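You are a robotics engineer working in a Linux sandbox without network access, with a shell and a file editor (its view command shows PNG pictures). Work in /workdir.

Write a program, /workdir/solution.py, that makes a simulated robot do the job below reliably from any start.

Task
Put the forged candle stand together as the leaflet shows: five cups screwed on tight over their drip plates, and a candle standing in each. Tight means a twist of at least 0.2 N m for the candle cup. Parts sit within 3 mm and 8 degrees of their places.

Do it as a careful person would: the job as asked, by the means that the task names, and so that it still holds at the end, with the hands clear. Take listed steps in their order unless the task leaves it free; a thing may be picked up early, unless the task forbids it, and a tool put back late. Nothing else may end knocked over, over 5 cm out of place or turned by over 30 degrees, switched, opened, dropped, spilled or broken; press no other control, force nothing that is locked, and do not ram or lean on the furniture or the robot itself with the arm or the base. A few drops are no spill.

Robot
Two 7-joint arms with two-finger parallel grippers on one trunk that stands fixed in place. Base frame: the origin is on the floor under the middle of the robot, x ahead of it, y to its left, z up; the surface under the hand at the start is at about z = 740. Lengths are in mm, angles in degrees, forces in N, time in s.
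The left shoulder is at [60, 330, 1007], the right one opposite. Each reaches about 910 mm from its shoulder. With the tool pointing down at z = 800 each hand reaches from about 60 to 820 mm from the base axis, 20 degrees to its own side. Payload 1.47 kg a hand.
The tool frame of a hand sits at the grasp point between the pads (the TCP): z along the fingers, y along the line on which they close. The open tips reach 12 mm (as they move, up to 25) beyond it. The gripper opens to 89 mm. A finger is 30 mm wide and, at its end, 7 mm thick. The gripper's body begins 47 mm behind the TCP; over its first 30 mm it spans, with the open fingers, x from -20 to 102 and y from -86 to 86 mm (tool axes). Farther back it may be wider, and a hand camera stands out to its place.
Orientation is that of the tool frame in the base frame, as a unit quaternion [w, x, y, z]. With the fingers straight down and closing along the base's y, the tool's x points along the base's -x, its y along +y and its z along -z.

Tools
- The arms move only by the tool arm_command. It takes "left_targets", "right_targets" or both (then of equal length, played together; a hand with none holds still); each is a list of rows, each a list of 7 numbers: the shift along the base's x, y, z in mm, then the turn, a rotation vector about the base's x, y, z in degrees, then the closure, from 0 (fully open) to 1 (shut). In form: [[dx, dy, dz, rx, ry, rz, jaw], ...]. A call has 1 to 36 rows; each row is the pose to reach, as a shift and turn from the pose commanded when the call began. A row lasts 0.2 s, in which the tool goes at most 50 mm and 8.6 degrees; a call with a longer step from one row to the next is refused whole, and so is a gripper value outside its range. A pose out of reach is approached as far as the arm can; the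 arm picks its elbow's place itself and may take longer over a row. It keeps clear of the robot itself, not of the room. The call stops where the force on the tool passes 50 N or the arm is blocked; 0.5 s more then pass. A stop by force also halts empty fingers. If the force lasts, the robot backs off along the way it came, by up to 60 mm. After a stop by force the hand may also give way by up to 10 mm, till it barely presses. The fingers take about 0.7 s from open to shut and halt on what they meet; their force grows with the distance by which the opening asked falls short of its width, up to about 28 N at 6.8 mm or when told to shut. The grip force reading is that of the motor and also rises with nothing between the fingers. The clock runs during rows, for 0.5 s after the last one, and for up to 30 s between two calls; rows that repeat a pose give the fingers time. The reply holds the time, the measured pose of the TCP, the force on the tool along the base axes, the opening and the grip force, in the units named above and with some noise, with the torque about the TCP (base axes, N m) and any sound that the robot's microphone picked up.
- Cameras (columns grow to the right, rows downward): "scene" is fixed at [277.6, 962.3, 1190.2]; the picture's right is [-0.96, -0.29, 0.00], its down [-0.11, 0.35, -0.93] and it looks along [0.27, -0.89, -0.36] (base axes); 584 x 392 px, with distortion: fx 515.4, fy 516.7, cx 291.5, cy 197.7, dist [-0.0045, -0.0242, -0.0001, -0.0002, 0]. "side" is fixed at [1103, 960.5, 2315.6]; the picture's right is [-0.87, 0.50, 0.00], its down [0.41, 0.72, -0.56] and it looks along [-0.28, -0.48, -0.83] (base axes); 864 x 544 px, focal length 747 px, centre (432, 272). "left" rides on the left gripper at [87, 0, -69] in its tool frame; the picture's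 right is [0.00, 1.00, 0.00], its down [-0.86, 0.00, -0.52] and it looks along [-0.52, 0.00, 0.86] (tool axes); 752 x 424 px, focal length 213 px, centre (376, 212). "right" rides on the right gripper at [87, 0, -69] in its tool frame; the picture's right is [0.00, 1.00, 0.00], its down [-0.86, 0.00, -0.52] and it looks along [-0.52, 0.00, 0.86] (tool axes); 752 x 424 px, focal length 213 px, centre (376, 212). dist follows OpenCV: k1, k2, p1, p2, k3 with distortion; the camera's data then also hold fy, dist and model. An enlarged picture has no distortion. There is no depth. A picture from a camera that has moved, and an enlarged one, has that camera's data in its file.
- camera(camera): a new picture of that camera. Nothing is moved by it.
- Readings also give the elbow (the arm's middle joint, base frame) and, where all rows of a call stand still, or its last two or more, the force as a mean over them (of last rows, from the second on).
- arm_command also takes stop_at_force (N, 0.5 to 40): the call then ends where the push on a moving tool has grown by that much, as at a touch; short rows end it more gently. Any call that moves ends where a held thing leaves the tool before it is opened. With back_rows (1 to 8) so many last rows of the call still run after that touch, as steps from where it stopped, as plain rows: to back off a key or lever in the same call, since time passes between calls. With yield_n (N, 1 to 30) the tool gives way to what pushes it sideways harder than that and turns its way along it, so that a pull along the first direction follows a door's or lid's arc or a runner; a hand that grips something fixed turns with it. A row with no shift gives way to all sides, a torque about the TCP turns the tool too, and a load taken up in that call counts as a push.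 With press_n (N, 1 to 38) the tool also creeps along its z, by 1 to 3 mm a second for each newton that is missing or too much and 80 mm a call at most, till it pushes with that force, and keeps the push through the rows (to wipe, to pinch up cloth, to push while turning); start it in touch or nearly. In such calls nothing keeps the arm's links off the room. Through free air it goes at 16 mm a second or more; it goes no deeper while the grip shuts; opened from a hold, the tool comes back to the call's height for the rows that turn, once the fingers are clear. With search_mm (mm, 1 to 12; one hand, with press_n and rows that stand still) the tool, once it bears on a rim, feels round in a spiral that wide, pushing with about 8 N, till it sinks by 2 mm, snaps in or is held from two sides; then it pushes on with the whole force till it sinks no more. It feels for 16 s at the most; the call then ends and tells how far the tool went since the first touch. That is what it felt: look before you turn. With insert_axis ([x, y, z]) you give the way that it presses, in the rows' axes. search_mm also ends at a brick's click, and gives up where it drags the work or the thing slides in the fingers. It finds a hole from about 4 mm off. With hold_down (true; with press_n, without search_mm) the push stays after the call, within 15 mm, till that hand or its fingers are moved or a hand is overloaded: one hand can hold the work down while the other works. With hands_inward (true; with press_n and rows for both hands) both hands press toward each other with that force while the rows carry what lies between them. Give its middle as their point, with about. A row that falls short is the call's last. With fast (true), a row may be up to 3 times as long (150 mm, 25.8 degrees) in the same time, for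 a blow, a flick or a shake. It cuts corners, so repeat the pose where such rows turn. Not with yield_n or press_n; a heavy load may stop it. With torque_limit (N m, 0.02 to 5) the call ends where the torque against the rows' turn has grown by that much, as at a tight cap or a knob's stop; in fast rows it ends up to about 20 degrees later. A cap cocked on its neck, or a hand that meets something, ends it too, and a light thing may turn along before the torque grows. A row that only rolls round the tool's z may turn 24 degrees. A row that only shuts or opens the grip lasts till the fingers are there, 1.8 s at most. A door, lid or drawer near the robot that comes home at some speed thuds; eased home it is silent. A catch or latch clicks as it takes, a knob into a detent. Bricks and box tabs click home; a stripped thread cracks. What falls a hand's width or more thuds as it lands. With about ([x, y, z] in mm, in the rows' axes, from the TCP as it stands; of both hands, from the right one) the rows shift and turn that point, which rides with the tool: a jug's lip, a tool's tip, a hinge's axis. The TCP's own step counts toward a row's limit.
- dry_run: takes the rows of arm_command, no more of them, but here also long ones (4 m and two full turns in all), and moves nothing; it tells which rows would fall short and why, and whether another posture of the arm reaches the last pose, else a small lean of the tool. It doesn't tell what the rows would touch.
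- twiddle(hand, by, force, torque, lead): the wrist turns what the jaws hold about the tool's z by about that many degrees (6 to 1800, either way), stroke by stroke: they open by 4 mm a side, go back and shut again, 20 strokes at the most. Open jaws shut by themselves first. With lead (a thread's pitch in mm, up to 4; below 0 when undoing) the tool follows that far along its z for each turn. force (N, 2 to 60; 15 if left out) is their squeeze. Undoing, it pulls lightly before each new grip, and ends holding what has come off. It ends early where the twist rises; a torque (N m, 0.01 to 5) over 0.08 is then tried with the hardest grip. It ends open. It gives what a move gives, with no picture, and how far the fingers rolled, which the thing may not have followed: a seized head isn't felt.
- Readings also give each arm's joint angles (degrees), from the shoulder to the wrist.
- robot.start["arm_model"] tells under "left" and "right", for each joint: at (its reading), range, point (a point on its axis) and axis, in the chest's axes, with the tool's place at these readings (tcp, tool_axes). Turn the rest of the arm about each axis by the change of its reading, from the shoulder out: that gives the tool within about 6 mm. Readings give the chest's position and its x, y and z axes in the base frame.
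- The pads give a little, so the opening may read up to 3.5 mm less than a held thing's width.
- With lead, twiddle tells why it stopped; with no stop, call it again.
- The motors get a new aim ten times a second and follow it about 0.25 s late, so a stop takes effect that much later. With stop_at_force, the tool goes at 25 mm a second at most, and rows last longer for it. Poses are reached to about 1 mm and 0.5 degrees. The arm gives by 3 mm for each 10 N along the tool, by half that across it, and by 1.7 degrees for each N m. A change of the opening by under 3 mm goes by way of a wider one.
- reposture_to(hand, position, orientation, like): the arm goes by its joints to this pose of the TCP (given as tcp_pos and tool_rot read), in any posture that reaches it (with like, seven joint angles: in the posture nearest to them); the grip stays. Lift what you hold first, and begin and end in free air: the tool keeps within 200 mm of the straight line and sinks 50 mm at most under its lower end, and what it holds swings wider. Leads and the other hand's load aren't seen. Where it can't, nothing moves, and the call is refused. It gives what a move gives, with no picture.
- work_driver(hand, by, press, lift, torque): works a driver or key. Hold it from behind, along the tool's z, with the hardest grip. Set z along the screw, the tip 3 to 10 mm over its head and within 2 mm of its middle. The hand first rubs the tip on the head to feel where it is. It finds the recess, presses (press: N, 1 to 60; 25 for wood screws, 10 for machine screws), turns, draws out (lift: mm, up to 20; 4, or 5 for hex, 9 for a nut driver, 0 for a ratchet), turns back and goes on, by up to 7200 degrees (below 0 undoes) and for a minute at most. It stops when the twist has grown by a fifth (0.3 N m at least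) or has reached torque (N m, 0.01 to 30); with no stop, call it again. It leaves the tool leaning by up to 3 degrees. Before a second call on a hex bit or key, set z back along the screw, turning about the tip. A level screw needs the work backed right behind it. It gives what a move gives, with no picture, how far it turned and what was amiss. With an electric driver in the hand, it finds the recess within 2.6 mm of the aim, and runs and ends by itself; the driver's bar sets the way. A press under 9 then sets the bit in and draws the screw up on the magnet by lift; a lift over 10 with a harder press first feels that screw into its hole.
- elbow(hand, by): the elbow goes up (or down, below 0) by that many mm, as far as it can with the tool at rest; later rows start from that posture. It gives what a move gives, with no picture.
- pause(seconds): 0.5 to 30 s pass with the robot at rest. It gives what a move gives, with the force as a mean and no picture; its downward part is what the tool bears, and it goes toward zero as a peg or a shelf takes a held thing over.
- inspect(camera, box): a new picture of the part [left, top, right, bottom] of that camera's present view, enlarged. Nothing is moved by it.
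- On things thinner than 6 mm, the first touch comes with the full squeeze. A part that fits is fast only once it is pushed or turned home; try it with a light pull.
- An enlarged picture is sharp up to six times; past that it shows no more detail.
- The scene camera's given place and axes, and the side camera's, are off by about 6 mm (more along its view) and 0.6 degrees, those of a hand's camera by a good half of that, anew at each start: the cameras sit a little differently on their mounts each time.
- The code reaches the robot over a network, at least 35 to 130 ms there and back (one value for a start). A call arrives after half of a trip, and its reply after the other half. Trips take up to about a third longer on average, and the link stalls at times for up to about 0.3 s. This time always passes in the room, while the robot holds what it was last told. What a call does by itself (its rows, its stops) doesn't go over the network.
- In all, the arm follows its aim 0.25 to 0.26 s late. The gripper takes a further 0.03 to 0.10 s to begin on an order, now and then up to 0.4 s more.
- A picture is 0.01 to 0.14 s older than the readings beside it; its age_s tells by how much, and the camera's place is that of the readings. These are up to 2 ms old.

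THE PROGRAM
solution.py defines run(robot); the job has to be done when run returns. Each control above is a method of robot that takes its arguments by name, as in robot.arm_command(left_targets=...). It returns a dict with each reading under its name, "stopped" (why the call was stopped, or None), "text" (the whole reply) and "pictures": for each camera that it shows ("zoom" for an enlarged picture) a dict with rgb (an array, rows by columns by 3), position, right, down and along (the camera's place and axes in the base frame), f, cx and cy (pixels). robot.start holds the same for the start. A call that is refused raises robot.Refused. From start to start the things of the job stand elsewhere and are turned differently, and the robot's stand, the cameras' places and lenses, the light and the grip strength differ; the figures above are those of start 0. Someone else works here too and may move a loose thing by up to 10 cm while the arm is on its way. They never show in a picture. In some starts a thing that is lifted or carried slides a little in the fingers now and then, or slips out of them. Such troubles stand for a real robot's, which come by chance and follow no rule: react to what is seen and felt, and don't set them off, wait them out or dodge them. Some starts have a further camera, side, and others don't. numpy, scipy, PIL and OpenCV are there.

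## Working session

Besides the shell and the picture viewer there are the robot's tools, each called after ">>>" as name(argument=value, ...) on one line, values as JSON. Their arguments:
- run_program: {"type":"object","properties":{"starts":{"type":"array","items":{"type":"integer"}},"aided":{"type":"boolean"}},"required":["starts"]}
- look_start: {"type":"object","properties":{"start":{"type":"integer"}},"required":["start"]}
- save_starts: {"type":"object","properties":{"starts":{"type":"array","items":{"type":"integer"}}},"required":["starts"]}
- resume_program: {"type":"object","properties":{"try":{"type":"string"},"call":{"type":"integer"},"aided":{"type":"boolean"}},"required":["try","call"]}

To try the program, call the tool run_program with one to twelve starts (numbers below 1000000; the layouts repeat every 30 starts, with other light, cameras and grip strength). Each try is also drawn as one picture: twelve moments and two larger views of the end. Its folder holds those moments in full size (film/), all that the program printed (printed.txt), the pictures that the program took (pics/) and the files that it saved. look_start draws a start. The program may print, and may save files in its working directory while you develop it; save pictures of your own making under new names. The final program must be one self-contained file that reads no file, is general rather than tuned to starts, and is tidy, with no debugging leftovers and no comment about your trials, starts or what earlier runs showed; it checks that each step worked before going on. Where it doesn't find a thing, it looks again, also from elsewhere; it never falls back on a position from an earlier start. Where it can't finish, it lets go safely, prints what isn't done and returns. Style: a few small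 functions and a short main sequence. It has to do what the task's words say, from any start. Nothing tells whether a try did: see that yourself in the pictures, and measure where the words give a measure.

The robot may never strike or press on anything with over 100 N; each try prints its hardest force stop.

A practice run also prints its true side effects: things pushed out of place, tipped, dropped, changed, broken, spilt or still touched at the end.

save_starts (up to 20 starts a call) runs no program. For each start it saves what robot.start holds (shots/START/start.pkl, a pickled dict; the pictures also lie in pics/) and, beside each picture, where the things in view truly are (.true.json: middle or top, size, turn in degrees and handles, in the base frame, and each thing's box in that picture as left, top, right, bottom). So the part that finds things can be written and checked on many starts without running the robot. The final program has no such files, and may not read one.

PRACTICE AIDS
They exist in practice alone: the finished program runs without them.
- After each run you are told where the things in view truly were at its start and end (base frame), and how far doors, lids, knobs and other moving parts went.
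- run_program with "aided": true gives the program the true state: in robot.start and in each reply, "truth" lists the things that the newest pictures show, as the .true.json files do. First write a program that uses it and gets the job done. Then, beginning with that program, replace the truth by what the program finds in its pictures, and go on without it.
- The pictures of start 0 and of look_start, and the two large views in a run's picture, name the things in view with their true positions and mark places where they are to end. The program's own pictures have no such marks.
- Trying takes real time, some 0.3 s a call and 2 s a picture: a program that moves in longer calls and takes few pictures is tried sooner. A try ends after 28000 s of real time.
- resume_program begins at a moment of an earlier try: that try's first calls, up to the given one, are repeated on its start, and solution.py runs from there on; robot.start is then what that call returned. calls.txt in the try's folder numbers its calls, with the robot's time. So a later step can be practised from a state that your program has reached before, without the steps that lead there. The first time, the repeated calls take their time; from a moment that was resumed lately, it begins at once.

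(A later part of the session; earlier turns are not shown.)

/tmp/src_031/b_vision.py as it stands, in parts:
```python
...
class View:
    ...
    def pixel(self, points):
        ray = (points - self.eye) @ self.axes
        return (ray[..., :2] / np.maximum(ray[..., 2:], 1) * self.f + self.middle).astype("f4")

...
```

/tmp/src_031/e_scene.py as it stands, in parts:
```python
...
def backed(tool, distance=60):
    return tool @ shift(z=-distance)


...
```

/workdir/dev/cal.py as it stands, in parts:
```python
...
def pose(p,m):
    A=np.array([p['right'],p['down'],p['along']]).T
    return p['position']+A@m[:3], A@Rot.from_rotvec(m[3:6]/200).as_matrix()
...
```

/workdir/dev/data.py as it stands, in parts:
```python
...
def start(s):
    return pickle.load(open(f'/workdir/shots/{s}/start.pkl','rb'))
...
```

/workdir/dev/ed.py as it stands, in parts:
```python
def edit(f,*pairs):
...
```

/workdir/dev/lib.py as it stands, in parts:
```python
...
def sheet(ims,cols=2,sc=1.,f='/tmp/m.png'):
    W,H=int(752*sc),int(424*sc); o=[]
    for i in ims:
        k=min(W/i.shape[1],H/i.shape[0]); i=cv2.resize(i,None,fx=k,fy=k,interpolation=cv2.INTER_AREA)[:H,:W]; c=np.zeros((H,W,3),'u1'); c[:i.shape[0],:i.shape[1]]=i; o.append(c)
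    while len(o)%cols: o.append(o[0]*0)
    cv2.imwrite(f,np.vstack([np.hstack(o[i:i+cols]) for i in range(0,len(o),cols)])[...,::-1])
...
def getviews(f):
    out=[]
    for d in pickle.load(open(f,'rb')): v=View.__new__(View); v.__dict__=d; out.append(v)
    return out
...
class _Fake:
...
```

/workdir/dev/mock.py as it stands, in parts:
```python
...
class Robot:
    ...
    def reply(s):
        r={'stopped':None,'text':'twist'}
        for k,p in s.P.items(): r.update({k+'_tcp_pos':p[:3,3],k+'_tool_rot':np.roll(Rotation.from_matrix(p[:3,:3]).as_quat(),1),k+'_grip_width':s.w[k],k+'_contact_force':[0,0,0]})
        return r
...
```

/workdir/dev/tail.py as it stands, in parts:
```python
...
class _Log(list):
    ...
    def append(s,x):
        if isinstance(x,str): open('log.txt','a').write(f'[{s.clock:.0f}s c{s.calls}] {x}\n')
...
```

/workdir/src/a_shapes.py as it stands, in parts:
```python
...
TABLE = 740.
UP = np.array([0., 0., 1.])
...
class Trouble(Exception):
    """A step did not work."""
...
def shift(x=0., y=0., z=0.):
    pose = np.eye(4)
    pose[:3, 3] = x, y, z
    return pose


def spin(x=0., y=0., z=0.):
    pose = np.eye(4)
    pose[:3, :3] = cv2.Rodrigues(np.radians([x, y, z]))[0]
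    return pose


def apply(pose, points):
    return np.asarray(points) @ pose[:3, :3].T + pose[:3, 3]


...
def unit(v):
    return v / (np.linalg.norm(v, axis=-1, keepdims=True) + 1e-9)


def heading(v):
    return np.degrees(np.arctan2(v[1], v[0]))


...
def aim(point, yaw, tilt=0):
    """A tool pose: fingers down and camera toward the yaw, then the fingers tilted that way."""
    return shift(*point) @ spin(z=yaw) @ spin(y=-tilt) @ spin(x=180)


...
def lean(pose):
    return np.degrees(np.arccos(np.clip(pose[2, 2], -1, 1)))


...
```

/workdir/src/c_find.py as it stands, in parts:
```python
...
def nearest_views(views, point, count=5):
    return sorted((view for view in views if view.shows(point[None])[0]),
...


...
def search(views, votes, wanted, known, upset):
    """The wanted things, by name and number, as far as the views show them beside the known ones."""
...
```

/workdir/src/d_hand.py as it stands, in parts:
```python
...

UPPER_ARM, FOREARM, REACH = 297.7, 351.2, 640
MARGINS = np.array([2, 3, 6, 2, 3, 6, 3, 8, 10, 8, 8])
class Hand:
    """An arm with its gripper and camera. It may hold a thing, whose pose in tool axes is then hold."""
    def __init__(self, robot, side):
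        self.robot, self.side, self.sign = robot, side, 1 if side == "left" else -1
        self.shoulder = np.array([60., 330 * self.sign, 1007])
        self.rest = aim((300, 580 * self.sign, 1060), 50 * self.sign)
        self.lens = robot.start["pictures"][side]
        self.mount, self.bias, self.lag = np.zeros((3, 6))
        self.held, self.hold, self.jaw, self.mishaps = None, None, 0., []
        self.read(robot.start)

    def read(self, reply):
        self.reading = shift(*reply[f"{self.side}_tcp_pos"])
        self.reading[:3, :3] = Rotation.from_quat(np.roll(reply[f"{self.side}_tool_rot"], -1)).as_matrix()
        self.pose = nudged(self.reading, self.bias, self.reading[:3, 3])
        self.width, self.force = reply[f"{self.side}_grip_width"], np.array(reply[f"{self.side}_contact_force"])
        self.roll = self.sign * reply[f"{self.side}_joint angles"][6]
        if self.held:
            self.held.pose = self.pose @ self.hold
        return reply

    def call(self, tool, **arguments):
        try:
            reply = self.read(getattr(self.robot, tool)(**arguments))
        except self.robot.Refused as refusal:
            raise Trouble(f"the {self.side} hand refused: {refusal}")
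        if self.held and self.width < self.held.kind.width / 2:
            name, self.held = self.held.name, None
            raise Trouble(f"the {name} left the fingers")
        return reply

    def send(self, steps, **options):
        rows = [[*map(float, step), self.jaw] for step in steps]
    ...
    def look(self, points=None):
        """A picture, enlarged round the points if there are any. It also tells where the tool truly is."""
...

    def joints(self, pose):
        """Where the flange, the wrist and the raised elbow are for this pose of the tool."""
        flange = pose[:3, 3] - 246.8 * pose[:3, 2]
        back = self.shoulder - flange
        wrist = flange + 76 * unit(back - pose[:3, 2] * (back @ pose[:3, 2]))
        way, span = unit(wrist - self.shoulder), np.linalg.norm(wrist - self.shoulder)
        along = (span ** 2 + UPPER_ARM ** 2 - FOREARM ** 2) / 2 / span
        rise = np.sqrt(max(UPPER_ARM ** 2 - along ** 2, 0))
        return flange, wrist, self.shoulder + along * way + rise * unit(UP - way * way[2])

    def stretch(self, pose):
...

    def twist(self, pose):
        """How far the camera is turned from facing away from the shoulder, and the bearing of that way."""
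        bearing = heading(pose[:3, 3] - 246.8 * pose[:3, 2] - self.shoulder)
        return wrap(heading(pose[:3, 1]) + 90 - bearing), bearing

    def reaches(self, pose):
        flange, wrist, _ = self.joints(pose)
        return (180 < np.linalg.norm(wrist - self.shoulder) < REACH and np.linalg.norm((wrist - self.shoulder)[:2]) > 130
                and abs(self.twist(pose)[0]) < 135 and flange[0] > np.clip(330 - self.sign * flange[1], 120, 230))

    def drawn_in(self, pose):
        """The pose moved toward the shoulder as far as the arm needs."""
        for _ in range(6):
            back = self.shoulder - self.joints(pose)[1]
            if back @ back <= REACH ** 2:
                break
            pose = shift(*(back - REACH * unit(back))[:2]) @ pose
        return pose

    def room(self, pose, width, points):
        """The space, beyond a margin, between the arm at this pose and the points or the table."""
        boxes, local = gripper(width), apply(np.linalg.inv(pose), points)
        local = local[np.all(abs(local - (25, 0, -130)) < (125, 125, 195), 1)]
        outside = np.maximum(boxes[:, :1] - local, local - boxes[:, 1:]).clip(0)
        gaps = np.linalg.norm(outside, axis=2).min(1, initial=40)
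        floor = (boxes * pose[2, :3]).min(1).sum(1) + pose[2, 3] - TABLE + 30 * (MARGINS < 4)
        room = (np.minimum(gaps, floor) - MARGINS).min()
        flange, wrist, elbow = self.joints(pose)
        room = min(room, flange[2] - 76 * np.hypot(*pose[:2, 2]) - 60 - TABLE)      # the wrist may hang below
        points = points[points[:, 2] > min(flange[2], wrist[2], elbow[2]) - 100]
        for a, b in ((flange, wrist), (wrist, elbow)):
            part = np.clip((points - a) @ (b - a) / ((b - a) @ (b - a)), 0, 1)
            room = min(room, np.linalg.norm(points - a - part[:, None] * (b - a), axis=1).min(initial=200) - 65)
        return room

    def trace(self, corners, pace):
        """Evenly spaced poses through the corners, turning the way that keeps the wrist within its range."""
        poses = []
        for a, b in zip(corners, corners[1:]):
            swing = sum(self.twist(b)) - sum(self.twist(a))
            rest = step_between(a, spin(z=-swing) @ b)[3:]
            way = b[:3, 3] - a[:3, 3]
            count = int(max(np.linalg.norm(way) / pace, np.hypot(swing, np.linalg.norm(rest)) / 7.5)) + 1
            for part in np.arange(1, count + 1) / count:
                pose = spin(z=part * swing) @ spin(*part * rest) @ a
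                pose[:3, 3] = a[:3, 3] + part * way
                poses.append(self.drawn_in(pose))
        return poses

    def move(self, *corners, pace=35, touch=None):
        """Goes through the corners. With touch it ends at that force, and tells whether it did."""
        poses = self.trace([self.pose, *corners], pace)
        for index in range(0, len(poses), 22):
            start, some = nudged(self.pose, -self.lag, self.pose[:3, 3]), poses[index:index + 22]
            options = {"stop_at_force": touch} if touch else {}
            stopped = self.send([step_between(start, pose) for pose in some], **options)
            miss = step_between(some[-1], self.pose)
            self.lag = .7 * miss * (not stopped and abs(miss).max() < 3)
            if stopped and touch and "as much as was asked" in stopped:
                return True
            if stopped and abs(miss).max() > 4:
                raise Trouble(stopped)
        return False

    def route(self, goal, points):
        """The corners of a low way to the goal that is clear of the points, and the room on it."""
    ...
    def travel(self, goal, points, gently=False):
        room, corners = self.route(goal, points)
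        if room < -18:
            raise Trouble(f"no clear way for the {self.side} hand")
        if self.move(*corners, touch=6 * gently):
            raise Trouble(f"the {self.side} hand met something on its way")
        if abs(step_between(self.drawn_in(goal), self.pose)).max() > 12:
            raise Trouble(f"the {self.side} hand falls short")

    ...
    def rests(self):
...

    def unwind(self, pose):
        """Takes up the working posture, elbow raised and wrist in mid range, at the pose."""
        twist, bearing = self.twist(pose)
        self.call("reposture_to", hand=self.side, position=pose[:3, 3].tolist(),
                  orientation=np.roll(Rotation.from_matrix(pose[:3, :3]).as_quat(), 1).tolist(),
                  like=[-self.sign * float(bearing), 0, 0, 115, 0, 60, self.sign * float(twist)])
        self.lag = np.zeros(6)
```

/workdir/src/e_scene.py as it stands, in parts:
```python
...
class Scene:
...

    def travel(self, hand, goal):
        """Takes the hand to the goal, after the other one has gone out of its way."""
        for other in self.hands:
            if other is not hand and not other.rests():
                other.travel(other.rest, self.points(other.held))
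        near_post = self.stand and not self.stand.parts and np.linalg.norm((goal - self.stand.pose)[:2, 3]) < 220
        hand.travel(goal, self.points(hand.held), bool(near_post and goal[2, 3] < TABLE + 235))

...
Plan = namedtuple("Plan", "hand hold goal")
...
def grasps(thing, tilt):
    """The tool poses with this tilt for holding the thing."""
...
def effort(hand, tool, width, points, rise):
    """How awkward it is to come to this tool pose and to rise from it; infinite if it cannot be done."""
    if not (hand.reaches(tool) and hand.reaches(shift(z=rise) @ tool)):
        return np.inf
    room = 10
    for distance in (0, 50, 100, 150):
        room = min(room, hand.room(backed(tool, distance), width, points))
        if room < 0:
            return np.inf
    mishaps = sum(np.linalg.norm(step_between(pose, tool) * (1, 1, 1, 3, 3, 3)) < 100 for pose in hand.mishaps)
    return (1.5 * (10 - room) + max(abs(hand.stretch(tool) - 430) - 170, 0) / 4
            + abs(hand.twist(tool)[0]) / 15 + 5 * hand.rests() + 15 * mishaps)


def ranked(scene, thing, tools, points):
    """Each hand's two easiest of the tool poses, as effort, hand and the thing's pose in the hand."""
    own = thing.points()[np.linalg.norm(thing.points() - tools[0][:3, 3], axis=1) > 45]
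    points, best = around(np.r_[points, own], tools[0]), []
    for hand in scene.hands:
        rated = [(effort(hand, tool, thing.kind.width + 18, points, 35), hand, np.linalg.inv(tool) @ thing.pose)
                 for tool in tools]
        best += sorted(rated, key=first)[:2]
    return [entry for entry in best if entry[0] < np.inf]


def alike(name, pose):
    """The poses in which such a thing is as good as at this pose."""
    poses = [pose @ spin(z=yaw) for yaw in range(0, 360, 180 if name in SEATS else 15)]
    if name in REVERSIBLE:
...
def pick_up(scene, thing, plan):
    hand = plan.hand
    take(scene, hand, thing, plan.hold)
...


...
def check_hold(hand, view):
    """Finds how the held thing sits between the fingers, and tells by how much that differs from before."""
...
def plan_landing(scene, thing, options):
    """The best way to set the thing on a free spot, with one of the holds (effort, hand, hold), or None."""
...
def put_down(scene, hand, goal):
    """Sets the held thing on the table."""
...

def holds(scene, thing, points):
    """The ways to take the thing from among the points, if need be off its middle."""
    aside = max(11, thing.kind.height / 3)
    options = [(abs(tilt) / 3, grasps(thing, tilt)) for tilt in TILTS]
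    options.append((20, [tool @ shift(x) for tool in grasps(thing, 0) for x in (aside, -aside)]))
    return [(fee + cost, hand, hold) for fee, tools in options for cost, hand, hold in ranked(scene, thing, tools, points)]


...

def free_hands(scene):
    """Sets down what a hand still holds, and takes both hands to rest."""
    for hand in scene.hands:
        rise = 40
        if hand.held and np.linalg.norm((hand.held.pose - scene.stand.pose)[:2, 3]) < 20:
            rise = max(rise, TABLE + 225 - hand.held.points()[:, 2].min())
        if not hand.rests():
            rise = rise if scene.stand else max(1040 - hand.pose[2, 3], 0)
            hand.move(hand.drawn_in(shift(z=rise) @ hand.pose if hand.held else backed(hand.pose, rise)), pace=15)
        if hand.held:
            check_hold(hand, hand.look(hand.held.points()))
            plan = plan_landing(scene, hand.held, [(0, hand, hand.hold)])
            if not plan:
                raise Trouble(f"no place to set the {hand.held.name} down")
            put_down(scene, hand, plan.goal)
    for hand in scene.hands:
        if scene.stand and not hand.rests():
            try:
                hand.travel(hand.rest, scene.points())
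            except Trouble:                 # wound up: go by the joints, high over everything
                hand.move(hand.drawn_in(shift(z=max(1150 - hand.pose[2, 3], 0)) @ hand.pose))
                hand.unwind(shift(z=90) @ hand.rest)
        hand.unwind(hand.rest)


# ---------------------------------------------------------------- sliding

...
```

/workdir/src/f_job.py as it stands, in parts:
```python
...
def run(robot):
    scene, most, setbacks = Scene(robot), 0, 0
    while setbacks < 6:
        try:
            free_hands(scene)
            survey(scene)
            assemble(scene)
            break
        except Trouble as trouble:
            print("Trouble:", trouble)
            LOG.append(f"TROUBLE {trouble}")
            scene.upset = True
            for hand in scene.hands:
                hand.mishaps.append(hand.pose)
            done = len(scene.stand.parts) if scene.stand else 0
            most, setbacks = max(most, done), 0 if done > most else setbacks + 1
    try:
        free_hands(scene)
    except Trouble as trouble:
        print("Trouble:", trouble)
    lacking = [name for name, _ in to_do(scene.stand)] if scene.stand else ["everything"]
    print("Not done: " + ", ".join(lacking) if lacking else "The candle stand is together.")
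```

```bash
cd /workdir && for d in runs/02[0-9]_* runs/030_*; do [ -f $d/log.txt ] && ! grep -q DROP $d/log.txt && grep -H 'left the fingers\|has moved in' $d/log.txt | grep TROUBLE | cut -c1-110; done | head -40; grep -E 'c(92[0-9]|93[0-9])\]' runs/032_start32/log.txt | grep -v hardest | cut -c1-200;  grep -E 'c(92[0-9]|93[0-9])\]' runs/032_start32/moves.txt | cut -c1-220
```

```text
runs/024_start0/log.txt:[1328s c552] TROUBLE the candle has moved in the fingers
runs/024_start0/log.txt:[1520s c653] TROUBLE the candle has moved in the fingers
runs/025_start1/log.txt:[279s c142] TROUBLE the collar left the fingers
runs/025_start3/log.txt:[415s c238] TROUBLE the plate left the fingers
runs/025_start3/log.txt:[528s c292] TROUBLE the plate has moved in the fingers
runs/025_start5/log.txt:[270s c133] TROUBLE the long arm left the fingers
runs/027_start12/log.txt:[806s c307] TROUBLE the cup left the fingers
runs/028_start15/log.txt:[486s c258] TROUBLE the cup left the fingers
runs/028_start17/log.txt:[235s c112] TROUBLE the long arm left the fingers
runs/028_start17/log.txt:[545s c279] TROUBLE the plate left the fingers
runs/028_start19/log.txt:[184s c75] TROUBLE the foot left the fingers
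runs/028_start20/log.txt:[214s c78] TROUBLE the foot left the fingers
runs/028_start20/log.txt:[601s c276] TROUBLE the plate left the fingers
runs/028_start20/log.txt:[769s c358] TROUBLE the plate left the fingers
[2403s c930] fixture [(1.12, array([511., 463.]), 97), (1.13, array([511., 463.]), -83)] 140 27
[2403s c930] fixture [(0.27, array([ 731., -132.]), 72), (0.39, array([ 730., -132.]), -108)] 112 62
[2403s c930] stand 0.72
[2429s c934]   fit#109 confirm 0.96 at [374.9 206.2 873.2] moved [ 1.8  0.1  1.2 -0.  -0.4  0. ]
[2429s c934] confirm plate: score 0.96 off [ 1.8  0.1  1.2 -0.  -0.4  0. ]
[2429s c934] found 6 of 6 lacking {} lowest cup [363 -11 775] 177 0.83*; candle [517 408 745] 0 1.04
[2429s c934] mount cup cpu 666
[2429s c934] shove foot by [34.6 20.   0. ] from [299.5  32.4 771.7] tilt 25
[2391s c921] right n=12 [179.7 299.9  -0.8 -12.9   7.4   0.1   0.9] -> [721.9, -299.9, 1028.5] w=9.7 F=[-0.8, 0.2, -1.1] T=[0.01, 0.04, 0.01] q=[-46  47  69  73 -25  69 -46] hardest press of base, trunk or arm so far: 48
[2394s c923] right n=11 [  0.  119.9   0.5  -0.1   0.  -60.2   0.9] -> [720.3, -179.5, 1030.6] w=9.7 F=[-0.4, 0.7, -0.2] T=[-0.01, 0.0, -0.03] q=[-22  29  48  85 -36  54  34] hardest press of base, trunk or arm so far: 4
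[2396s c925] right n=10 [-239.9  -59.5   -0.1    0.1    0.1   -0.     0.9] -> [480.9, -239.8, 1032.1] w=9.7 F=[1.3, 0.0, -0.4] T=[0.01, 0.01, -0.03] q=[-28 -34  38 140  24  45  -5] hardest press of base, trunk or arm so 
[2399s c927] right n=7 [-120.4  120.    -0.4   -0.1   -0.1  -30.     0.9] -> [361.0, -118.6, 1030.1] w=9.7 F=[0.4, 0.2, 1.1] T=[-0.02, -0.01, -0.07] q=[-26 -59  55 136  28  69  42] hardest press of base, trunk or arm so 
[2403s c929] right n=17 [-39.6 -80.5  -0.2  -0.    0.2 110.    0.9] -> [320.8, -199.3, 1029.4] w=9.7 F=[0.4, 0.2, 0.3] T=[0.0, 0.01, -0.01] q=[ 17 -48  -6 150  20  69 -73] hardest press of base, trunk or arm so far: 48 N
[2424s c931] right n=20 [ -20.  -380.1   29.9   -8.2   30.1 -127.5    0.9] -> [300.7, -581.1, 1060.4] w=9.7 F=[0.5, 0.3, -0.2] T=[0.0, 0.01, 0.04] q=[-41 -25  -4 126  -2  80   6] hardest press of base, trunk or arm so fa
[2428s c932] left n=14 [  88.9 -357.7 -123.9    0.1   -0.1   -5.     0.9] -> [389.0, 221.2, 935.3] w=9.2 F=[0.0, 0.6, -0.3] T=[-0.01, -0.01, 0.01] q=[-24 -28  39 143  20  61  46] hardest press of base, trunk or arm so fa
[2429s c933] left n=1 [0.  0.  0.  0.  0.  0.  0.4] -> [389.0, 221.5, 935.3] w=50.4 F=[-0.6, -0.6, -0.7] T=[-0.02, -0.03, 0.0] q=[-24 -28  39 143  20  61  46] hardest press of base, trunk or arm so far: 48 N
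[2464s c935] left n=22 [ -70.9 -170.   220.     3.4   22.6 -105.4    0.4] -> [318.5, 52.8, 1155.4] w=50.4 F=[-0.3, 0.0, -0.7] T=[0.0, -0.02, -0.01] q=[  3   1  48  83  -5 116 -12] hardest press of base, trunk or arm so f
[2468s c936] left n=14 [ -19.   -45.2 -329.8    5.1    1.3  -28.3    0.4] -> [299.2, 7.7, 826.0] w=50.4 F=[0.0, 0.1, -0.6] T=[-0.01, -0.01, -0.03] q=[ 12  24  51 120 -30  72  -8] hardest press of base, trunk or arm so fa
[2469s c937] left n=1 [0. 0. 0. 0. 0. 0. 1.] -> [299.2, 8.0, 825.8] w=0.0 F=[-0.4, 0.2, 0.9] T=[-0.01, 0.0, 0.01] q=[ 12  24  51 120 -30  72  -9] hardest press of base, trunk or arm so far: 48 N
[2472s c938] left n=2 [ -0.   24.9 -54.2  -0.    0.1  -0.    1. ] -> [298.6, 32.7, 771.6] w=0.0 F=[-0.2, 0.5, -0.4] T=[0.0, -0.01, -0.02] q=[ 13  28  47 126 -36  64  -5] hardest press of base, trunk or arm so far: 48 N
[2474s c939] left n=2 [43.5 25.   0.  -0.1  0.  -0.   1. ] -> [315.7, 39.8, 774.9] w=0.0 F=[0.9, 0.1, 1.8] T=[0.01, -0.06, 0.05] q=[ 10  27  47 125 -35  64 -10] hardest press of base, trunk or arm so far: 48 N | stopped 
```

```bash
cd /workdir && grep -E 'c(939|94[0-9]|102[0-9]|107[0-9])\]' runs/032_start32/log.txt | grep -v 'NOTE hardest press of base, trunk or arm so far: 48 N$' | cut -c1-260;  grep -E 'c(939|94[0-2]|102[3-9]|107[0-9])\]' runs/032_start32/moves.txt | sed 's/hardest press of base, trunk or arm so far: 48 N//' | cut -c1-300; tail -5 runs/032_start32/log.txt | cut -c1-200
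```

```text
[2476s c940] TROUBLE no hand can take the cup
[2476s c940] free_hands  cpu 741
[2666s c1022] fixture [(1.13, array([511., 464.]), 97), (1.14, array([511., 464.]), -83)] 141 27
[2666s c1022] fixture [(0.27, array([ 730., -132.]), 72), (0.37, array([ 730., -132.]), -108)] 112 63
[2666s c1022] stand 0.71
[2696s c1026]   fit#111 confirm 0.96 at [377.9 208.2 872.8] moved [ 1.3 -0.1  0.8  0.4  0.2  0. ]
[2696s c1026] confirm plate: score 0.96 off [ 1.3 -0.1  0.8  0.4  0.2  0. ]
[2696s c1026] found 6 of 6 lacking {} lowest cup [363 -11 774] 180 0.94*; candle [517 408 745] 0 1.00
[2696s c1026] mount cup cpu 807
[2696s c1026] take cup left [357.2 -20.4 767.3] yaw 60 tilt 65
[2717s c1027] NOTE left hand out of reach, approached as far as the arm can: row 15 (row 15: the arm would meet the other arm; short by 19.0 mm and 3.0 degrees) | hardest press of base, trunk or arm so far: 48 N
[2717s c1027] TROUBLE the left hand refused: row 1 steps farther than a row can; nothing moved
[2717s c1027] free_hands  cpu 812
[2719s c1028] NOTE left hand out of reach, approached as far as the arm can: row 3 (row 3: the arm would meet the other arm; short by 9.0 mm and 0.0 degrees) | hardest press of base, trunk or arm so far: 48 N
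[2818s c1070]   fit#112 confirm 0.98 at [378.3 208.8 873.4] moved [ 1.7  0.4  1.4 -0.7  0.4 -0. ]
[2818s c1070] confirm plate: score 0.98 off [ 1.7  0.4  1.4 -0.7  0.4 -0. ]
[2818s c1070] found 6 of 6 lacking {} lowest cup [363 -11 774] 180 0.93*; candle [510 463 746] 1 1.04*
[2818s c1070] mount cup cpu 844
[2818s c1070] take cup left [357.2 -20.1 767.3] yaw 60 tilt 65
[2836s c1071] NOTE left hand out of reach, approached as far as the arm can: row 15 (row 15: the arm would meet the other arm; short by 18.0 mm and 3.0 degrees) | hardest press of base, trunk or arm so far: 48 N
[2836s c1071] TROUBLE the left hand refused: row 1 steps farther than a row can; nothing moved
[2836s c1071] CRASH Traceback (most recent call last): | line 1504, in run | line 1415, in run | line 1522, in free_hands | RuntimeError: given up
[2836s c1071] end cpu 847 rss 346
[2474s c939] left n=2 [43.5 25.   0.  -0.1  0.  -0.   1. ] -> [315.7, 39.8, 774.9] w=0.0 F=[0.9, 0.1, 1.8] T=[0.01, -0.06, 0.05] q=[ 10  27  47 125 -35  64 -10]  | stopped in row 2 (left hand): the force on the tool changed by as much as was asked; the commanded pose now lies on the row's line, as f
[2476s c940] left n=4 [  1.2 -24.9  54.6   0.    0.    0.    1. ] -> [316.3, 14.5, 830.0] w=0.0 F=[-0.2, 0.0, -0.4] T=[-0.02, 0.02, 0.0] q=[ 11  23  50 119 -30  72 -14] 
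[2477s c941] left n=3 [  0.2 -16.8  36.8  -0.1  -0.2  -0.    1. ] -> [317.0, -1.4, 866.6] w=0.0 F=[0.1, 0.0, -0.8] T=[-0.04, -0.01, -0.01] q=[ 12  22  51 114 -27  78 -15] 
[2484s c942] left n=22 [-12.1 407.6 270.1 -12.  -15.2  98.1   1. ] -> [303.4, 405.9, 1136.4] w=0.0 F=[-0.4, 0.0, -0.1] T=[0.01, 0.04, 0.01] q=[-28 -35   7 118   3 103 -15] 
[2691s c1023] right n=20 [ -19.8 -379.9   29.4   -7.9   30.2 -127.5    0.9] -> [301.1, -580.3, 1058.2] w=9.7 F=[0.1, -0.5, 1.1] T=[0.02, -0.01, -0.04] q=[-43 -26  -3 127  -1  79   5] 
[2694s c1024] left n=14 [  92.6 -356.  -124.3   -0.    -0.    -5.1    0.9] -> [391.5, 224.3, 937.5] w=8.7 F=[-0.8, 0.3, -0.4] T=[0.03, 0.02, -0.03] q=[-24 -28  38 143  19  61  46] 
[2696s c1025] left n=1 [0.  0.  0.  0.  0.  0.  0.4] -> [391.4, 224.5, 937.6] w=50.4 F=[-0.2, 0.2, 0.1] T=[0.02, -0.01, 0.0] q=[-24 -28  38 143  19  61  46] 
[2717s c1027] left n=22 [ -89.8 -339.2 -118.3   51.7  -39.7   13.6    0.4] -> [294.4, -120.4, 1032.6] w=50.4 F=[0.0, 0.6, 0.3] T=[0.03, -0.03, 0.0] q=[ 70  47  25  54 -56 133 136] left hand out of reach, approached as far as the arm can: row 15 (row 15: the arm would meet the other arm; short by 19.
[2719s c1028] left n=3 [-18.6 -19.8  19.    0.    0.    0.    0.4] -> [282.1, -134.1, 1046.3] w=50.4 F=[0.4, -0.5, 0.3] T=[0.01, 0.02, 0.03] q=[ 70  54  35  43 -67 141 133] left hand out of reach, approached as far as the arm can: row 3 (row 3: the arm would meet the other arm; short by 9.0 mm and 0
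[2724s c1029] left n=22 [ 17.4 714.3  13.9 -50.5  35.8  -8.9   0.4] -> [298.4, 581.0, 1059.4] w=50.4 F=[-0.4, -0.3, -0.1] T=[-0.03, 0.0, -0.03] q=[ 26 -48 -48 124 -33  92  37] 
[2836s c1071] left n=22 [ -88.7 -339.7 -115.5   52.1  -39.6   13.2    0.4] -> [294.6, -119.5, 1035.2] w=49.6 F=[-0.2, 0.4, -1.0] T=[0.03, 0.04, -0.02] q=[ 70  47  25  54 -56 133 135] left hand out of reach, approached as far as the arm can: row 15 (row 15: the arm would meet the other arm; short by 
[2818s c1070] take cup left [357.2 -20.1 767.3] yaw 60 tilt 65
[2836s c1071] NOTE left hand out of reach, approached as far as the arm can: row 15 (row 15: the arm would meet the other arm; short by 18.0 mm and 3.0 degrees) | hardest press of base, trunk or arm s
[2836s c1071] TROUBLE the left hand refused: row 1 steps farther than a row can; nothing moved
[2836s c1071] CRASH Traceback (most recent call last): | line 1504, in run | line 1415, in run | line 1522, in free_hands | RuntimeError: given up
[2836s c1071] end cpu 847 rss 346
```

```bash
cd /workdir && cat > dev/fk.py <<'E'
exec(open('/workdir/dev/lib.py').read())
import re
AM=_Fake.start['arm_model']
def fk(side,q):
    m=AM[side]; T=shift(z=1007); P=[]
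    for a,p,at,qq in zip(m['axis'],m['point'],m['at'],q):
        P.append(apply(T,p)); T=T@shift(*p)@spin(*np.array(a)*(qq-at))@shift(*-np.array(p))
    t=np.eye(4); t[:3,:3]=np.array(m['tool_axes']).T; t[:3,3]=m['tcp']
    return T@t,P
def moves(pat):
    for f in glob.glob(f'/workdir/runs/{pat}/moves.txt'):
        for l in open(f):
            m=re.search(r'c(\d+)\] (\w+) n=(\d+).*q=\[([^]]*)\]',l)
            if m: yield f.split('/')[-2],int(m[1]),m[2],int(m[3]),np.array(m[4].split(),float),l
def swivel(h,P):
    way=unit(P[4]-h.shoulder); up=unit(UP-way*way[2]); e=P[3]-h.shoulder
    return np.degrees(np.arctan2(np.cross(up,e)@way,e@up))*-h.sign
E
cat > /tmp/t.py <<'E'
exec(open('/workdir/dev/fk.py').read())
H={s:Hand(_Fake,s) for s in('left','right')}
R=[]
for run,c,side,n,q,l in moves('03[12]*'):
    if n<2: continue
    T,P=fk(side,q); h=H[side]
    fl,w,e=h.joints(T)
    R.append((180-lean(T),swivel(h,P),T[2,3],P[3][2]-e[2],np.linalg.norm(P[4]-w),q[5],h.stretch(T),T[1,3]*h.sign))
R=np.array(R)
for a,b in((0,5),(5,20),(20,30),(30,40),(40,50),(50,60),(60,80)):
    k=(R[:,0]>=a)&(R[:,0]<b)&(R[:,2]<900)
    print(a,b,k.sum(),'swivel',np.percentile(R[k,1],[0,5,25,50,75,95,100]).round(),'dz elbow',np.percentile(R[k,3],[0,5,50]).round(),'wrist err',np.percentile(R[k,4],[50,95,100]).round(),'q6',np.percentile(R[k,5],[0,5,50]).round())
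print(fk('right',[-2,100,76,74,-65,10,-33])[1])
E
python3 /tmp/t.py; python3 - <<'E'
import re,glob
from collections import Counter
C=Counter()
for f in glob.glob('/workdir/runs/0[23]*/log.txt'):
    for l in open(f):
        if 'NOTE' in l:
            for p in l.split('NOTE')[1].split('|'):
                C[re.sub(r'[-\d.]+','#',p.strip())[:130]]+=1
for k,v in C.most_common(40): print(v,k)
E
```

```text
0 5 793 swivel [-67. -25.  -0.   4.  14.  32.  72.] dz elbow [-195.  -49.   -2.] wrist err [  8.  35. 151.] q6 [-95.  32.  52.]
5 20 122 swivel [-80. -19.   1.   8.  16.  38.  65.] dz elbow [-181.  -48.   -3.] wrist err [ 13.  32. 151.] q6 [-90.  15.  50.]
20 30 126 swivel [-80. -20.  -0.  10.  18.  37.  47.] dz elbow [-85. -34.  -4.] wrist err [16. 45. 67.] q6 [ 2. 16. 46.]
30 40 59 swivel [-17. -13.  -4.   6.  24.  47.  48.] dz elbow [-88. -39.  -3.] wrist err [26. 68. 93.] q6 [-5.  6. 52.]
40 50 30 swivel [-46. -45. -25.  -2.   8.  29.  39.] dz elbow [-77. -74.  -6.] wrist err [ 40. 102. 105.] q6 [-28. -21.  15.]
50 60 97 swivel [-54. -50. -11.   9.  35.  53.  60.] dz elbow [-115. -105.  -16.] wrist err [ 44. 101. 126.] q6 [-59. -55.  32.]
60 80 12 swivel [13. 16. 31. 49. 71. 87. 89.] dz elbow [-199. -197. -114.] wrist err [ 80. 147. 147.] q6 [-85. -80. -46.]
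[array([  60., -330., 1007.]), array([  60., -330., 1007.]), array([ 348.37, -340.08,  956.17]), array([ 347.94, -289.13,  943.69]), array([511.74,   4.11, 841.05]), array([511.74,   4.11, 841.05]), array([572.94, 109.63, 858.64])]
590 hardest press of base, trunk or arm so far: # N
26 heard: thud
20 right hand out of reach, approached as far as the arm can: row # (row #: the arm would meet the robot's body; short by # mm and # 
11 stopped in row # (right hand): the held thing left the tool; the commanded pose is now the measured one
8 right hand out of reach, approached as far as the arm can: row # (row #: joint # at its end (# is at the shoulder); short by # mm 
7 right hand out of reach, approached as far as the arm can: row # (row #: joint #, # at its end (# is at the shoulder); short by # 
5 the right forearm leant on something, up to # N
5 left hand out of reach, approached as far as the arm can: row # (row #: the arm would meet the other arm; short by # mm and # degr
5 stopped in row # (left hand): the held thing left the tool; the commanded pose is now the measured one
2 left hand out of reach, approached as far as the arm can: row # (row #: joint # at its end (# is at the shoulder); short by # mm a
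2 stops so far: #, the hardest at # N
2 right hand out of reach, approached as far as the arm can: row # (row #: the arm is stretched; short by # mm and # degrees)
1 stopped in row # (right hand): the arm was blocked (forearm on something outside); the commanded p
1 stopped in row # (right hand): the force on the tool passed its limit at # N (the readings are from after the stop); the commanded
1 heard: thud, thud
```

```bash
cd /workdir && for d in runs/02[5-9]_* runs/030_* runs/03[12]_*; do [ -f $d/log.txt ] && grep -B1 'held thing left' $d/moves.txt | sed 's/F=.*q=\[[^]]*\]//; s/the held thing.*//' | cut -c1-150 | paste - - | sed "s|^|${d:5} |" | sed 's/\[[0-9]*s //g; s/  */ /g' | cut -c1-260; done | head -30; for r in 025_start3 028_start17 028_start20 027_start12 028_start15; do grep -A400 'left the fingers' runs/$r/log.txt | grep 'found\|left the fingers' | head -6 | cut -c1-200; done
```

```text
025_start1 c141] left n=3 [-0.2 -0.1 35.2 0. -0. 0.1 1. ] -> [602.7, 324.4, 802.8] w=33.3 	c142] left n=14 [-183.7 -327.1 193.9 0. -0. -42.7 1. ] -> [539.8, 209.6, 890.4] w=0.1 stopped in row 7 (left hand): 
025_start3 c237] right n=3 [-0.2 0.1 34.1 0.1 0.2 -0.1 1. ] -> [763.2, -117.3, 810.4] w=41.7 	c238] right n=13 [-277.7 211.5 130.9 -0. 0. 35. 1. ] -> [763.3, -117.3, 810.7] w=0.0 stopped in row 2 (right hand): 
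025_start5 c132] left n=3 [-0. 0.1 34.5 -0.1 -0.1 0.1 1. ] -> [776.5, 147.7, 804.4] w=29.9 stops so far: 1, the hardest at 50 N	c133] left n=17 [-396.2 -231.2 194.3 -0. -0.1 24.2 1. ] -> [562.5, 20.9, 912.0] w=0.0 stops so far: 1, the hardest at 50 N | stopped
027_start12 c307] right n=3 [-0.9 1. 35.3 0.1 -0. -0.1 1. ] -> [796.6, -163.3, 819.8] w=5.7 	c308] right n=3 [-0.9 1. 40.3 0.1 -0. -0.1 1. ] -> [797.5, -160.5, 832.3] w=0.0 stopped in row 3 (right hand): 
028_start15 c257] right n=3 [ 0.2 -0.7 35.7 -0.2 -0.1 0. 1. ] -> [433.1, -187.8, 813.1] w=28.9 	c258] right n=14 [-48.9 147.4 192.4 0.2 0. 54.7 1. ] -> [417.4, -140.4, 975.3] w=0.0 heard: thud | stopped in row 9 (right hand): 
028_start17 c111] left n=3 [ 0.2 -0. 35.2 0.2 -0.1 -0.1 1. ] -> [843.2, 230.9, 807.5] w=30.3 	c112] left n=19 [-403. -271.1 188.3 -0. -0. -121.6 1. ] -> [718.1, 146.7, 871.6] w=0.1 stopped in row 8 (left hand): 
028_start17 --	c278] right n=3 [-0.9 -0.8 34.8 -0. 0.1 0.1 1. ] -> [772.7, -243.8, 812.4] w=52.3 
028_start17 c279] right n=13 [-330.2 53.1 131.6 -0. 0. 78.6 1. ] -> [588.6, -217.5, 885.8] w=0.0 stopped in row 9 (right hand): 	
028_start19 c72] right n=1 [0. 0. 0. 0. 0. 0. 1.] -> [734.0, -21.8, 876.5] w=12.2 	c73] right n=22 [-213.4 39.9 0.1 0.3 0.1 0. 1. ] -> [642.5, -1.4, 873.0] w=0.0 stopped in row 11 (right hand): 
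028_start20 c75] left n=22 [-205. -97.5 -1.8 -0.2 0.8 13.3 1. ] -> [395.2, -60.7, 887.3] w=12.5 	c76] left n=2 [-21.2 -3.8 -8.5 0.1 0.8 1.4 1. ] -> [368.6, -67.4, 867.5] w=0.1 stopped in row 2 (left hand): 
028_start20 --	c275] right n=3 [ 0.6 0.4 35.5 -0. 0. 0.1 1. ] -> [624.8, -322.3, 809.2] w=49.7 
028_start20 c276] right n=14 [-309. 225.1 168.7 -0.2 -0.1 41.8 1. ] -> [492.9, -223.6, 899.2] w=0.0 stopped in row 8 (right hand): 	--
028_start20 c357] right n=1 [0. 0. 0. 0. 0. 0. 1.] -> [773.1, -267.5, 778.7] w=50.0 	c358] right n=3 [ 0.1 -0.3 35.7 -0. 0.1 0. 1. ] -> [772.8, -268.8, 813.2] w=0.1 stopped in row 3 (right hand): 
031_start29 c581] right n=1 [0. 0. 0. 0. 0. 0. 1.] -> [730.5, -244.5, 780.1] w=0.1 	c582] right n=3 [ 1.1 -0.1 41. -0.2 -0.2 -0. 1. ] -> [729.1, -243.9, 790.5] w=0.1 stopped in row 3 (right hand): 
032_start32 c741] right n=3 [-0.1 0.1 35.5 -0.1 -0.2 -0.1 1. ] -> [770.2, -317.9, 816.0] w=29.0 hardest press of base, trunk or arm so far: 48 N	c742] right n=16 [-379.3 275.5 133.6 -0.1 0.1 64.2 1. ] -> [653.3, -230.5, 878.8] w=0.0 hardest press of base, trun
032_start32 --	c822] right n=3 [ 0.6 -0.5 34.8 0.1 -0. -0.1 1. ] -> [634.8, -365.2, 812.9] w=27.0 hardest press of base, trunk or arm so far: 48 N
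032_start32 c823] right n=15 [-243. 323. 135.3 -0.1 -0. 8.4 1. ] -> [637.2, -364.7, 843.3] w=0.1 hardest press of base, trunk or arm so far	
032_start34 c255] right n=1 [0. 0. 0. 0. 0. 0. 1.] -> [469.4, -123.2, 773.3] w=50.3 	c256] right n=3 [ 8.7 -4.9 22.7 -0. -0.1 -0. 1. ] -> [471.8, -125.2, 779.7] w=0.2 stopped in row 3 (right hand): 
032_start36 c164] left n=3 [-0. -0.9 34.1 -0.1 -0. 0. 1. ] -> [490.6, -176.7, 800.2] w=35.1 	c165] left n=11 [-70.7 216.1 196.2 0. -0. 0.9 1. ] -> [465.5, -95.4, 915.0] w=0.1 stopped in row 7 (left hand): 
[415s c238] TROUBLE the plate left the fingers
[509s c283] found 12 of 12 lacking {} lowest candle [400 445 745] 2 0.90; candle [405 388 745] 2 0.91; candle [420 279 745] 1 0.95
[631s c343] found 12 of 12 lacking {} lowest candle [400 445 745] 2 0.88; candle [405 390 745] 2 0.89; candle [420 280 745] 1 0.96
[1000s c448] found 9 of 9 lacking {} lowest candle [406 391 745] 0 0.91; candle [399 446 745] 1 0.91; candle [420 280 745] 1 0.96
[235s c112] TROUBLE the long arm left the fingers
[311s c153] found 19 of 19 lacking {} lowest candle [421 351 745] 0 0.81; candle [438 298 745] 0 0.86
[545s c279] TROUBLE the plate left the fingers
[638s c324] found 12 of 12 lacking {} lowest plate [ 678 -227  748] 2 1.29*; candle [421 351 745] 0 0.80
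[781s c384] found 11 of 11 lacking {} lowest plate [ 678 -228  748] 3 1.27*; candle [421 351 745] 0 0.76
[900s c427] found 11 of 11 lacking {} lowest plate [ 678 -227  747] 1 1.27*; candle [421 351 745] 0 0.77
[214s c78] TROUBLE the foot left the fingers
[282s c116] found 20 of 20 lacking {} lowest candle [514 191 745] 2 1.05*; candle [516 415 745] 0 0.92
[601s c276] TROUBLE the plate left the fingers
[690s c319] found 13 of 13 lacking {} lowest candle [516 415 746] 1 0.92*; candle [515 305 746] 1 1.06*; plate [ 567 -280  739] 2 1.48*
[769s c358] TROUBLE the plate left the fingers
[858s c400] found 11 of 11 lacking {} lowest candle [513 191 746] 1 1.10*; candle [517 415 745] 0 1.06
[806s c307] TROUBLE the cup left the fingers
[892s c347] found 7 of 7 lacking {} lowest candle [436 103 745] 0 0.94; candle [362 314 745] 0 0.96
[486s c258] TROUBLE the cup left the fingers
[583s c307] found 10 of 10 lacking {} lowest cup [ 506 -115  754] 91 1.13*; candle [439 163 745] 0 0.80
[1110s c421] found 6 of 6 lacking {} lowest cup [ 506 -115  754] 91 1.12*; candle [438 163 745] 0 0.72
[1208s c458] found 6 of 6 lacking {} lowest cup [ 507 -114  753] 89 1.11*; candle [438 163 745] 0 0.72
[1305s c495] found 6 of 6 lacking {} lowest cup [ 507 -115  753] 90 1.13*; candle [439 163 745] 0 0.75
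[1406s c532] found 6 of 6 lacking {} lowest cup [ 506 -115  754] 90 1.09*; candle [439 163 745] 0 0.73
```

```bash
cd /workdir && grep -E 'found|TROUBLE|DROP' runs/032_start36/log.txt | cut -c1-170 | head -20; ls runs/032_start36/views*; python3 - <<'E'
exec(open('/workdir/dev/lib.py').read())
f=sorted(glob.glob('/workdir/runs/032_start36/views_*.pkl'),key=lambda f:int(f.split('_')[-1][:-4]))[-1]
V=getviews(f); p=np.array([525,244,765.])
ims=[]
for v in nearest_views(V,p,4):
    u=v.pixel(p).astype(int); im=(255*(v.rgb/255.)**.7).astype('u1'); ims.append(im[max(u[1]-80,0):u[1]+80,max(u[0]-140,0):u[0]+140])
sheet(ims,2,.8)
print([t for t in V[-1].truth if 'short' in str(t)] if V[-1].truth else None)
E
```

```text
[104s c41] found 20 of 20 lacking {} lowest candle [518 387 745] 0 0.93; candle [512 443 745] 0 0.99
[129s c44] TROUBLE the collar is not where it was
[224s c85] found 20 of 20 lacking {} lowest candle [512 443 745] 0 0.94; candle [518 388 745] 0 1.05
[413s c165] TROUBLE the collar left the fingers
[507s c209] found 18 of 18 lacking {} lowest candle [512 443 747] 1 0.95*; short arm [646 490 740] 0 1.10
[584s c235] DROP short arm row 15 of 22 at [513.6 228.6 938.6]
[586s c237] TROUBLE the short arm left the fingers
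[681s c280] found 16 of 17 lacking {'short arm': 1} lowest candle [512 444 746] 1 0.94*; candle [531 223 748] 13 1.13*
[775s c317] found 16 of 17 lacking {'short arm': 1} lowest candle [531 223 748] 13 1.19*; candle [513 442 745] 0 1.06
[775s c317] TROUBLE no short arm in sight
[871s c355] found 16 of 17 lacking {'short arm': 1} lowest candle [531 222 748] 13 1.12*; candle [512 443 745] 0 0.95
[961s c390] found 16 of 17 lacking {'short arm': 1} lowest candle [532 222 748] 13 1.16*; candle [513 443 745] 0 1.11
[961s c390] TROUBLE no short arm in sight
[1057s c428] found 16 of 17 lacking {'short arm': 1} lowest candle [531 222 748] 13 1.12*; candle [512 442 745] 0 0.96
[1147s c463] found 16 of 17 lacking {'short arm': 1} lowest candle [531 222 747] 13 1.16*; candle [513 442 745] 0 1.05
[1147s c463] TROUBLE no short arm in sight
[1244s c501] found 16 of 17 lacking {'short arm': 1} lowest candle [512 444 746] 1 0.94*; candle [532 223 748] 13 1.09*
[1335s c536] found 16 of 17 lacking {'short arm': 1} lowest candle [531 223 748] 13 1.13*; candle [513 443 745] 0 1.10
[1335s c536] TROUBLE no short arm in sight
runs/032_start36/views_204.pkl
runs/032_start36/views_275.pkl
runs/032_start36/views_317.pkl
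runs/032_start36/views_355.pkl
runs/032_start36/views_39.pkl
runs/032_start36/views_390.pkl
runs/032_start36/views_428.pkl
runs/032_start36/views_463.pkl
runs/032_start36/views_501.pkl
runs/032_start36/views_536.pkl
runs/032_start36/views_83.pkl
[{'name': 'short scrolled arm', 'centre': [525.0, 244.0, 765.0], 'size': [200.0, 30.0, 50.0], 'yaw': -2.0, 'tilt': 170, 'foot_top_z': [738.0, 792.0]}]
```

View /tmp/m.png

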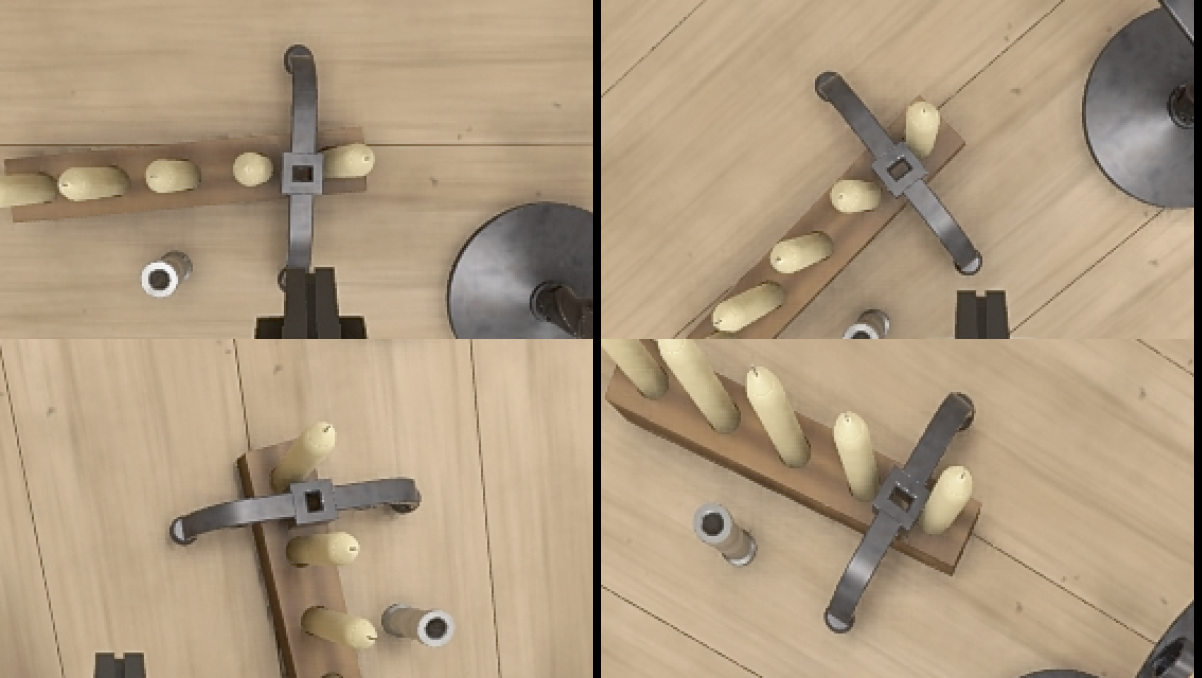

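```bash
cd /workdir && cp -r src /tmp/src_032 && cat > /tmp/e.py <<'E'
import sys; sys.path.insert(0,'/workdir/dev')
from ed import edit
edit('src/d_hand.py',
("self.held, self.hold, self.jaw, self.mishaps = None, None, 0., []","self.held, self.hold, self.jaw, self.wound = None, None, 0., False\n        self.goal, self.mishaps = self.rest, []"),
("""        self.roll = self.sign * reply[f"{self.side}_joint angles"][6]
""","""        *_, bend, roll = reply[f"{self.side}_joint angles"]
        self.roll, self.wound = self.sign * roll, self.wound or bend < 0
"""),
("""            raise Trouble(f"the {name} left the fingers")
""","""            raise Trouble(f"the {name} left the fingers")
        if "leant on" in reply["text"]:
            raise Trouble(f"the {self.side} arm has met something")
"""),
(("    def joints(self, pose):","    def twist("),'''    def wrist(self, pose, elbow):
        """Where the wrist is for this pose of the tool: beside the flange, toward the elbow."""
        flange = backed(pose, FLANGE)[:3, 3]
        return flange + WRIST * unit(np.cross(np.cross(pose[:3, 2], elbow - flange), pose[:3, 2]))

    def span(self, pose):
        """The way from the shoulder to the wrist."""
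        return self.wrist(pose, self.shoulder) - self.shoulder

    def elbows(self, pose):
        """Places that the arm may choose for its elbow: raised, or swung out the more, the more the tool leans."""
        way, span = unit(self.span(pose)), np.linalg.norm(self.span(pose))
        along = (span ** 2 + UPPER_ARM ** 2 - FOREARM ** 2) / 2 / span
        swing = np.radians(30 + .9 * (180 - lean(pose))) * np.array([[-1], [0], [1]])
        out = np.cos(swing) * unit(UP - way * way[2]) + np.sin(swing) * unit(np.cross(UP, way))
        return self.shoulder + along * way + np.sqrt(max(UPPER_ARM ** 2 - along ** 2, 0)) * out

'''),
("heading(pose[:3, 3] - 246.8 * pose[:3, 2] - self.shoulder)","heading(backed(pose, FLANGE)[:3, 3] - self.shoulder)"),
(("        flange, wrist, _ = self.joints(pose)","    def drawn_in"),'''        span, (x, y) = self.span(pose), backed(pose, FLANGE)[:2, 3]
        return (180 < np.linalg.norm(span) < REACH and np.linalg.norm(span[:2]) > 130
                and abs(self.twist(pose)[0]) < 135 and x > np.clip(330 - self.sign * y, 120, 230))

'''),
("back = self.shoulder - self.joints(pose)[1]","back = -self.span(pose)"),
(("        flange, wrist, elbow = self.joints(pose)","    def trace("),'''        flange, elbows = backed(pose, FLANGE)[:3, 3], self.elbows(pose)
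        wrists = self.wrist(pose, elbows)
        room = min(room, flange[2] - WRIST * np.hypot(*pose[:2, 2]) - 60 - TABLE)      # the wrist may hang below
        points = points[points[:, 2] > min(flange[2], *wrists[:, 2], *elbows[:, 2]) - 90]
        for a, b in (*zip(wrists, elbows), *product(wrists, [flange])) if len(points) else ():
            part = np.clip((points - a) @ (b - a) / ((b - a) @ (b - a)), 0, 1)
            room = min(room, np.linalg.norm(points - a - part[:, None] * (b - a), axis=1).min() - 60)
        return room

'''),
("UPPER_ARM, FOREARM, REACH = 297.7, 351.2, 640","UPPER_ARM, FOREARM, WRIST, FLANGE, REACH = 297.7, 351.2, 76, 246.8, 640"),
("""            self.lag = .7 * miss * (not stopped and abs(miss).max() < 3)
""","""            self.lag = .7 * miss * (not stopped and abs(miss).max() < 3)
            self.wound |= not stopped and abs(miss).max() > 12
"""),
("""        room, corners = self.route(goal, points)
""","""        self.goal = goal
        room, corners = self.route(goal, points)
"""),
("        self.lag = np.zeros(6)\n","        self.lag, self.wound = np.zeros(6), False\n"),
)
edit('src/e_scene.py',
(("    def travel(self, hand, goal):","        near_post"),'''    def retire(self, hand):
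        """Takes the hand to rest and its arm into the working posture."""
        try:
            if self.stand and not hand.rests():
                hand.travel(hand.rest, self.points(hand.held))
        except Trouble:                     # go by the joints, high over everything
            hand.move(hand.drawn_in(shift(z=max(1150 - hand.pose[2, 3], 0)) @ hand.pose))
            hand.unwind(shift(z=90) @ hand.rest)
        hand.unwind(hand.rest)

    def travel(self, hand, goal, alone=True):
        """Takes the hand to the goal, after the other one has gone out of its way."""
        for other in self.hands:
            if other.wound and not other.held or alone and other is not hand and not other.rests():
                self.retire(other)
'''),
("if not (hand.reaches(tool) and hand.reaches(shift(z=rise) @ tool)):","if not all(map(hand.reaches, (tool, shift(z=rise) @ tool, hand.drawn_in(backed(tool))))):"),
("abs(hand.stretch(tool) - 430)","abs(np.linalg.norm(hand.span(tool)) - 430)"),
(("        if hand.held:\n            check_hold(hand, hand.look(hand.held.points()))","# ---------------------------------------------------------------- sliding"),'''    for hand in scene.hands:
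        if hand.held:
            if hand.wound:
                scene.retire(hand)
            set_aside(scene, hand)
    for hand in scene.hands:
        scene.retire(hand)


'''),
("def holds(scene, thing, points):",'''def set_aside(scene, hand):
    """Finds a place for the held thing and sets it down there."""
    check_hold(hand, hand.look(hand.held.points()))
    plan = plan_landing(scene, hand.held, [(0, hand, hand.hold)])
    if not plan:
        raise Trouble(f"no place to set the {hand.held.name} down")
    put_down(scene, hand, plan.goal)


def holds(scene, thing, points):'''),
("def free_hands(scene):",'''def turn_over(scene, plate):
    """Turns a plate that lies upside down, by passing it from hand to hand; tells whether a hand could take it."""
    options = ranked(scene, plate, grasps(plate, 0), scene.points(plate))
    if not options or plate.name != "plate" or lean(plate.pose) < 150:
        return False
    _, giver, hold = min(options, key=first)
    taker = next(hand for hand in scene.hands if hand is not giver)
    pick_up(scene, plate, Plan(giver, hold, None))
    scene.travel(giver, aim(MEETING, 0) @ spin(x=-90 * giver.sign))
    check_hold(giver, giver.look(plate.points()))
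    tool = min((tool for tool in grasps_across(plate, giver)), key=lambda tool: -tool[2, 0])
    return True


def free_hands(scene):'''),
)
edit('src/f_job.py',("setbacks < 6","setbacks < 10"),("hand.mishaps.append(hand.pose)","hand.mishaps += [hand.pose, hand.goal]"))
E
python3 /tmp/e.py; grep -n "joints\|stretch" src/*.py dev/*.py | cut -c1-120
```

```text
src/e_scene.py:26:        except Trouble:                     # go by the joints, high over everything
dev/base.py:34:    return ' | '.join(l for l in r['text'].split('\n') if not l.startswith(('left_','right_','chest','clo
dev/tail.py:18:                extra=' | '.join(l for l in r['text'].split('\n') if not l.startswith(('left_','right_','
```

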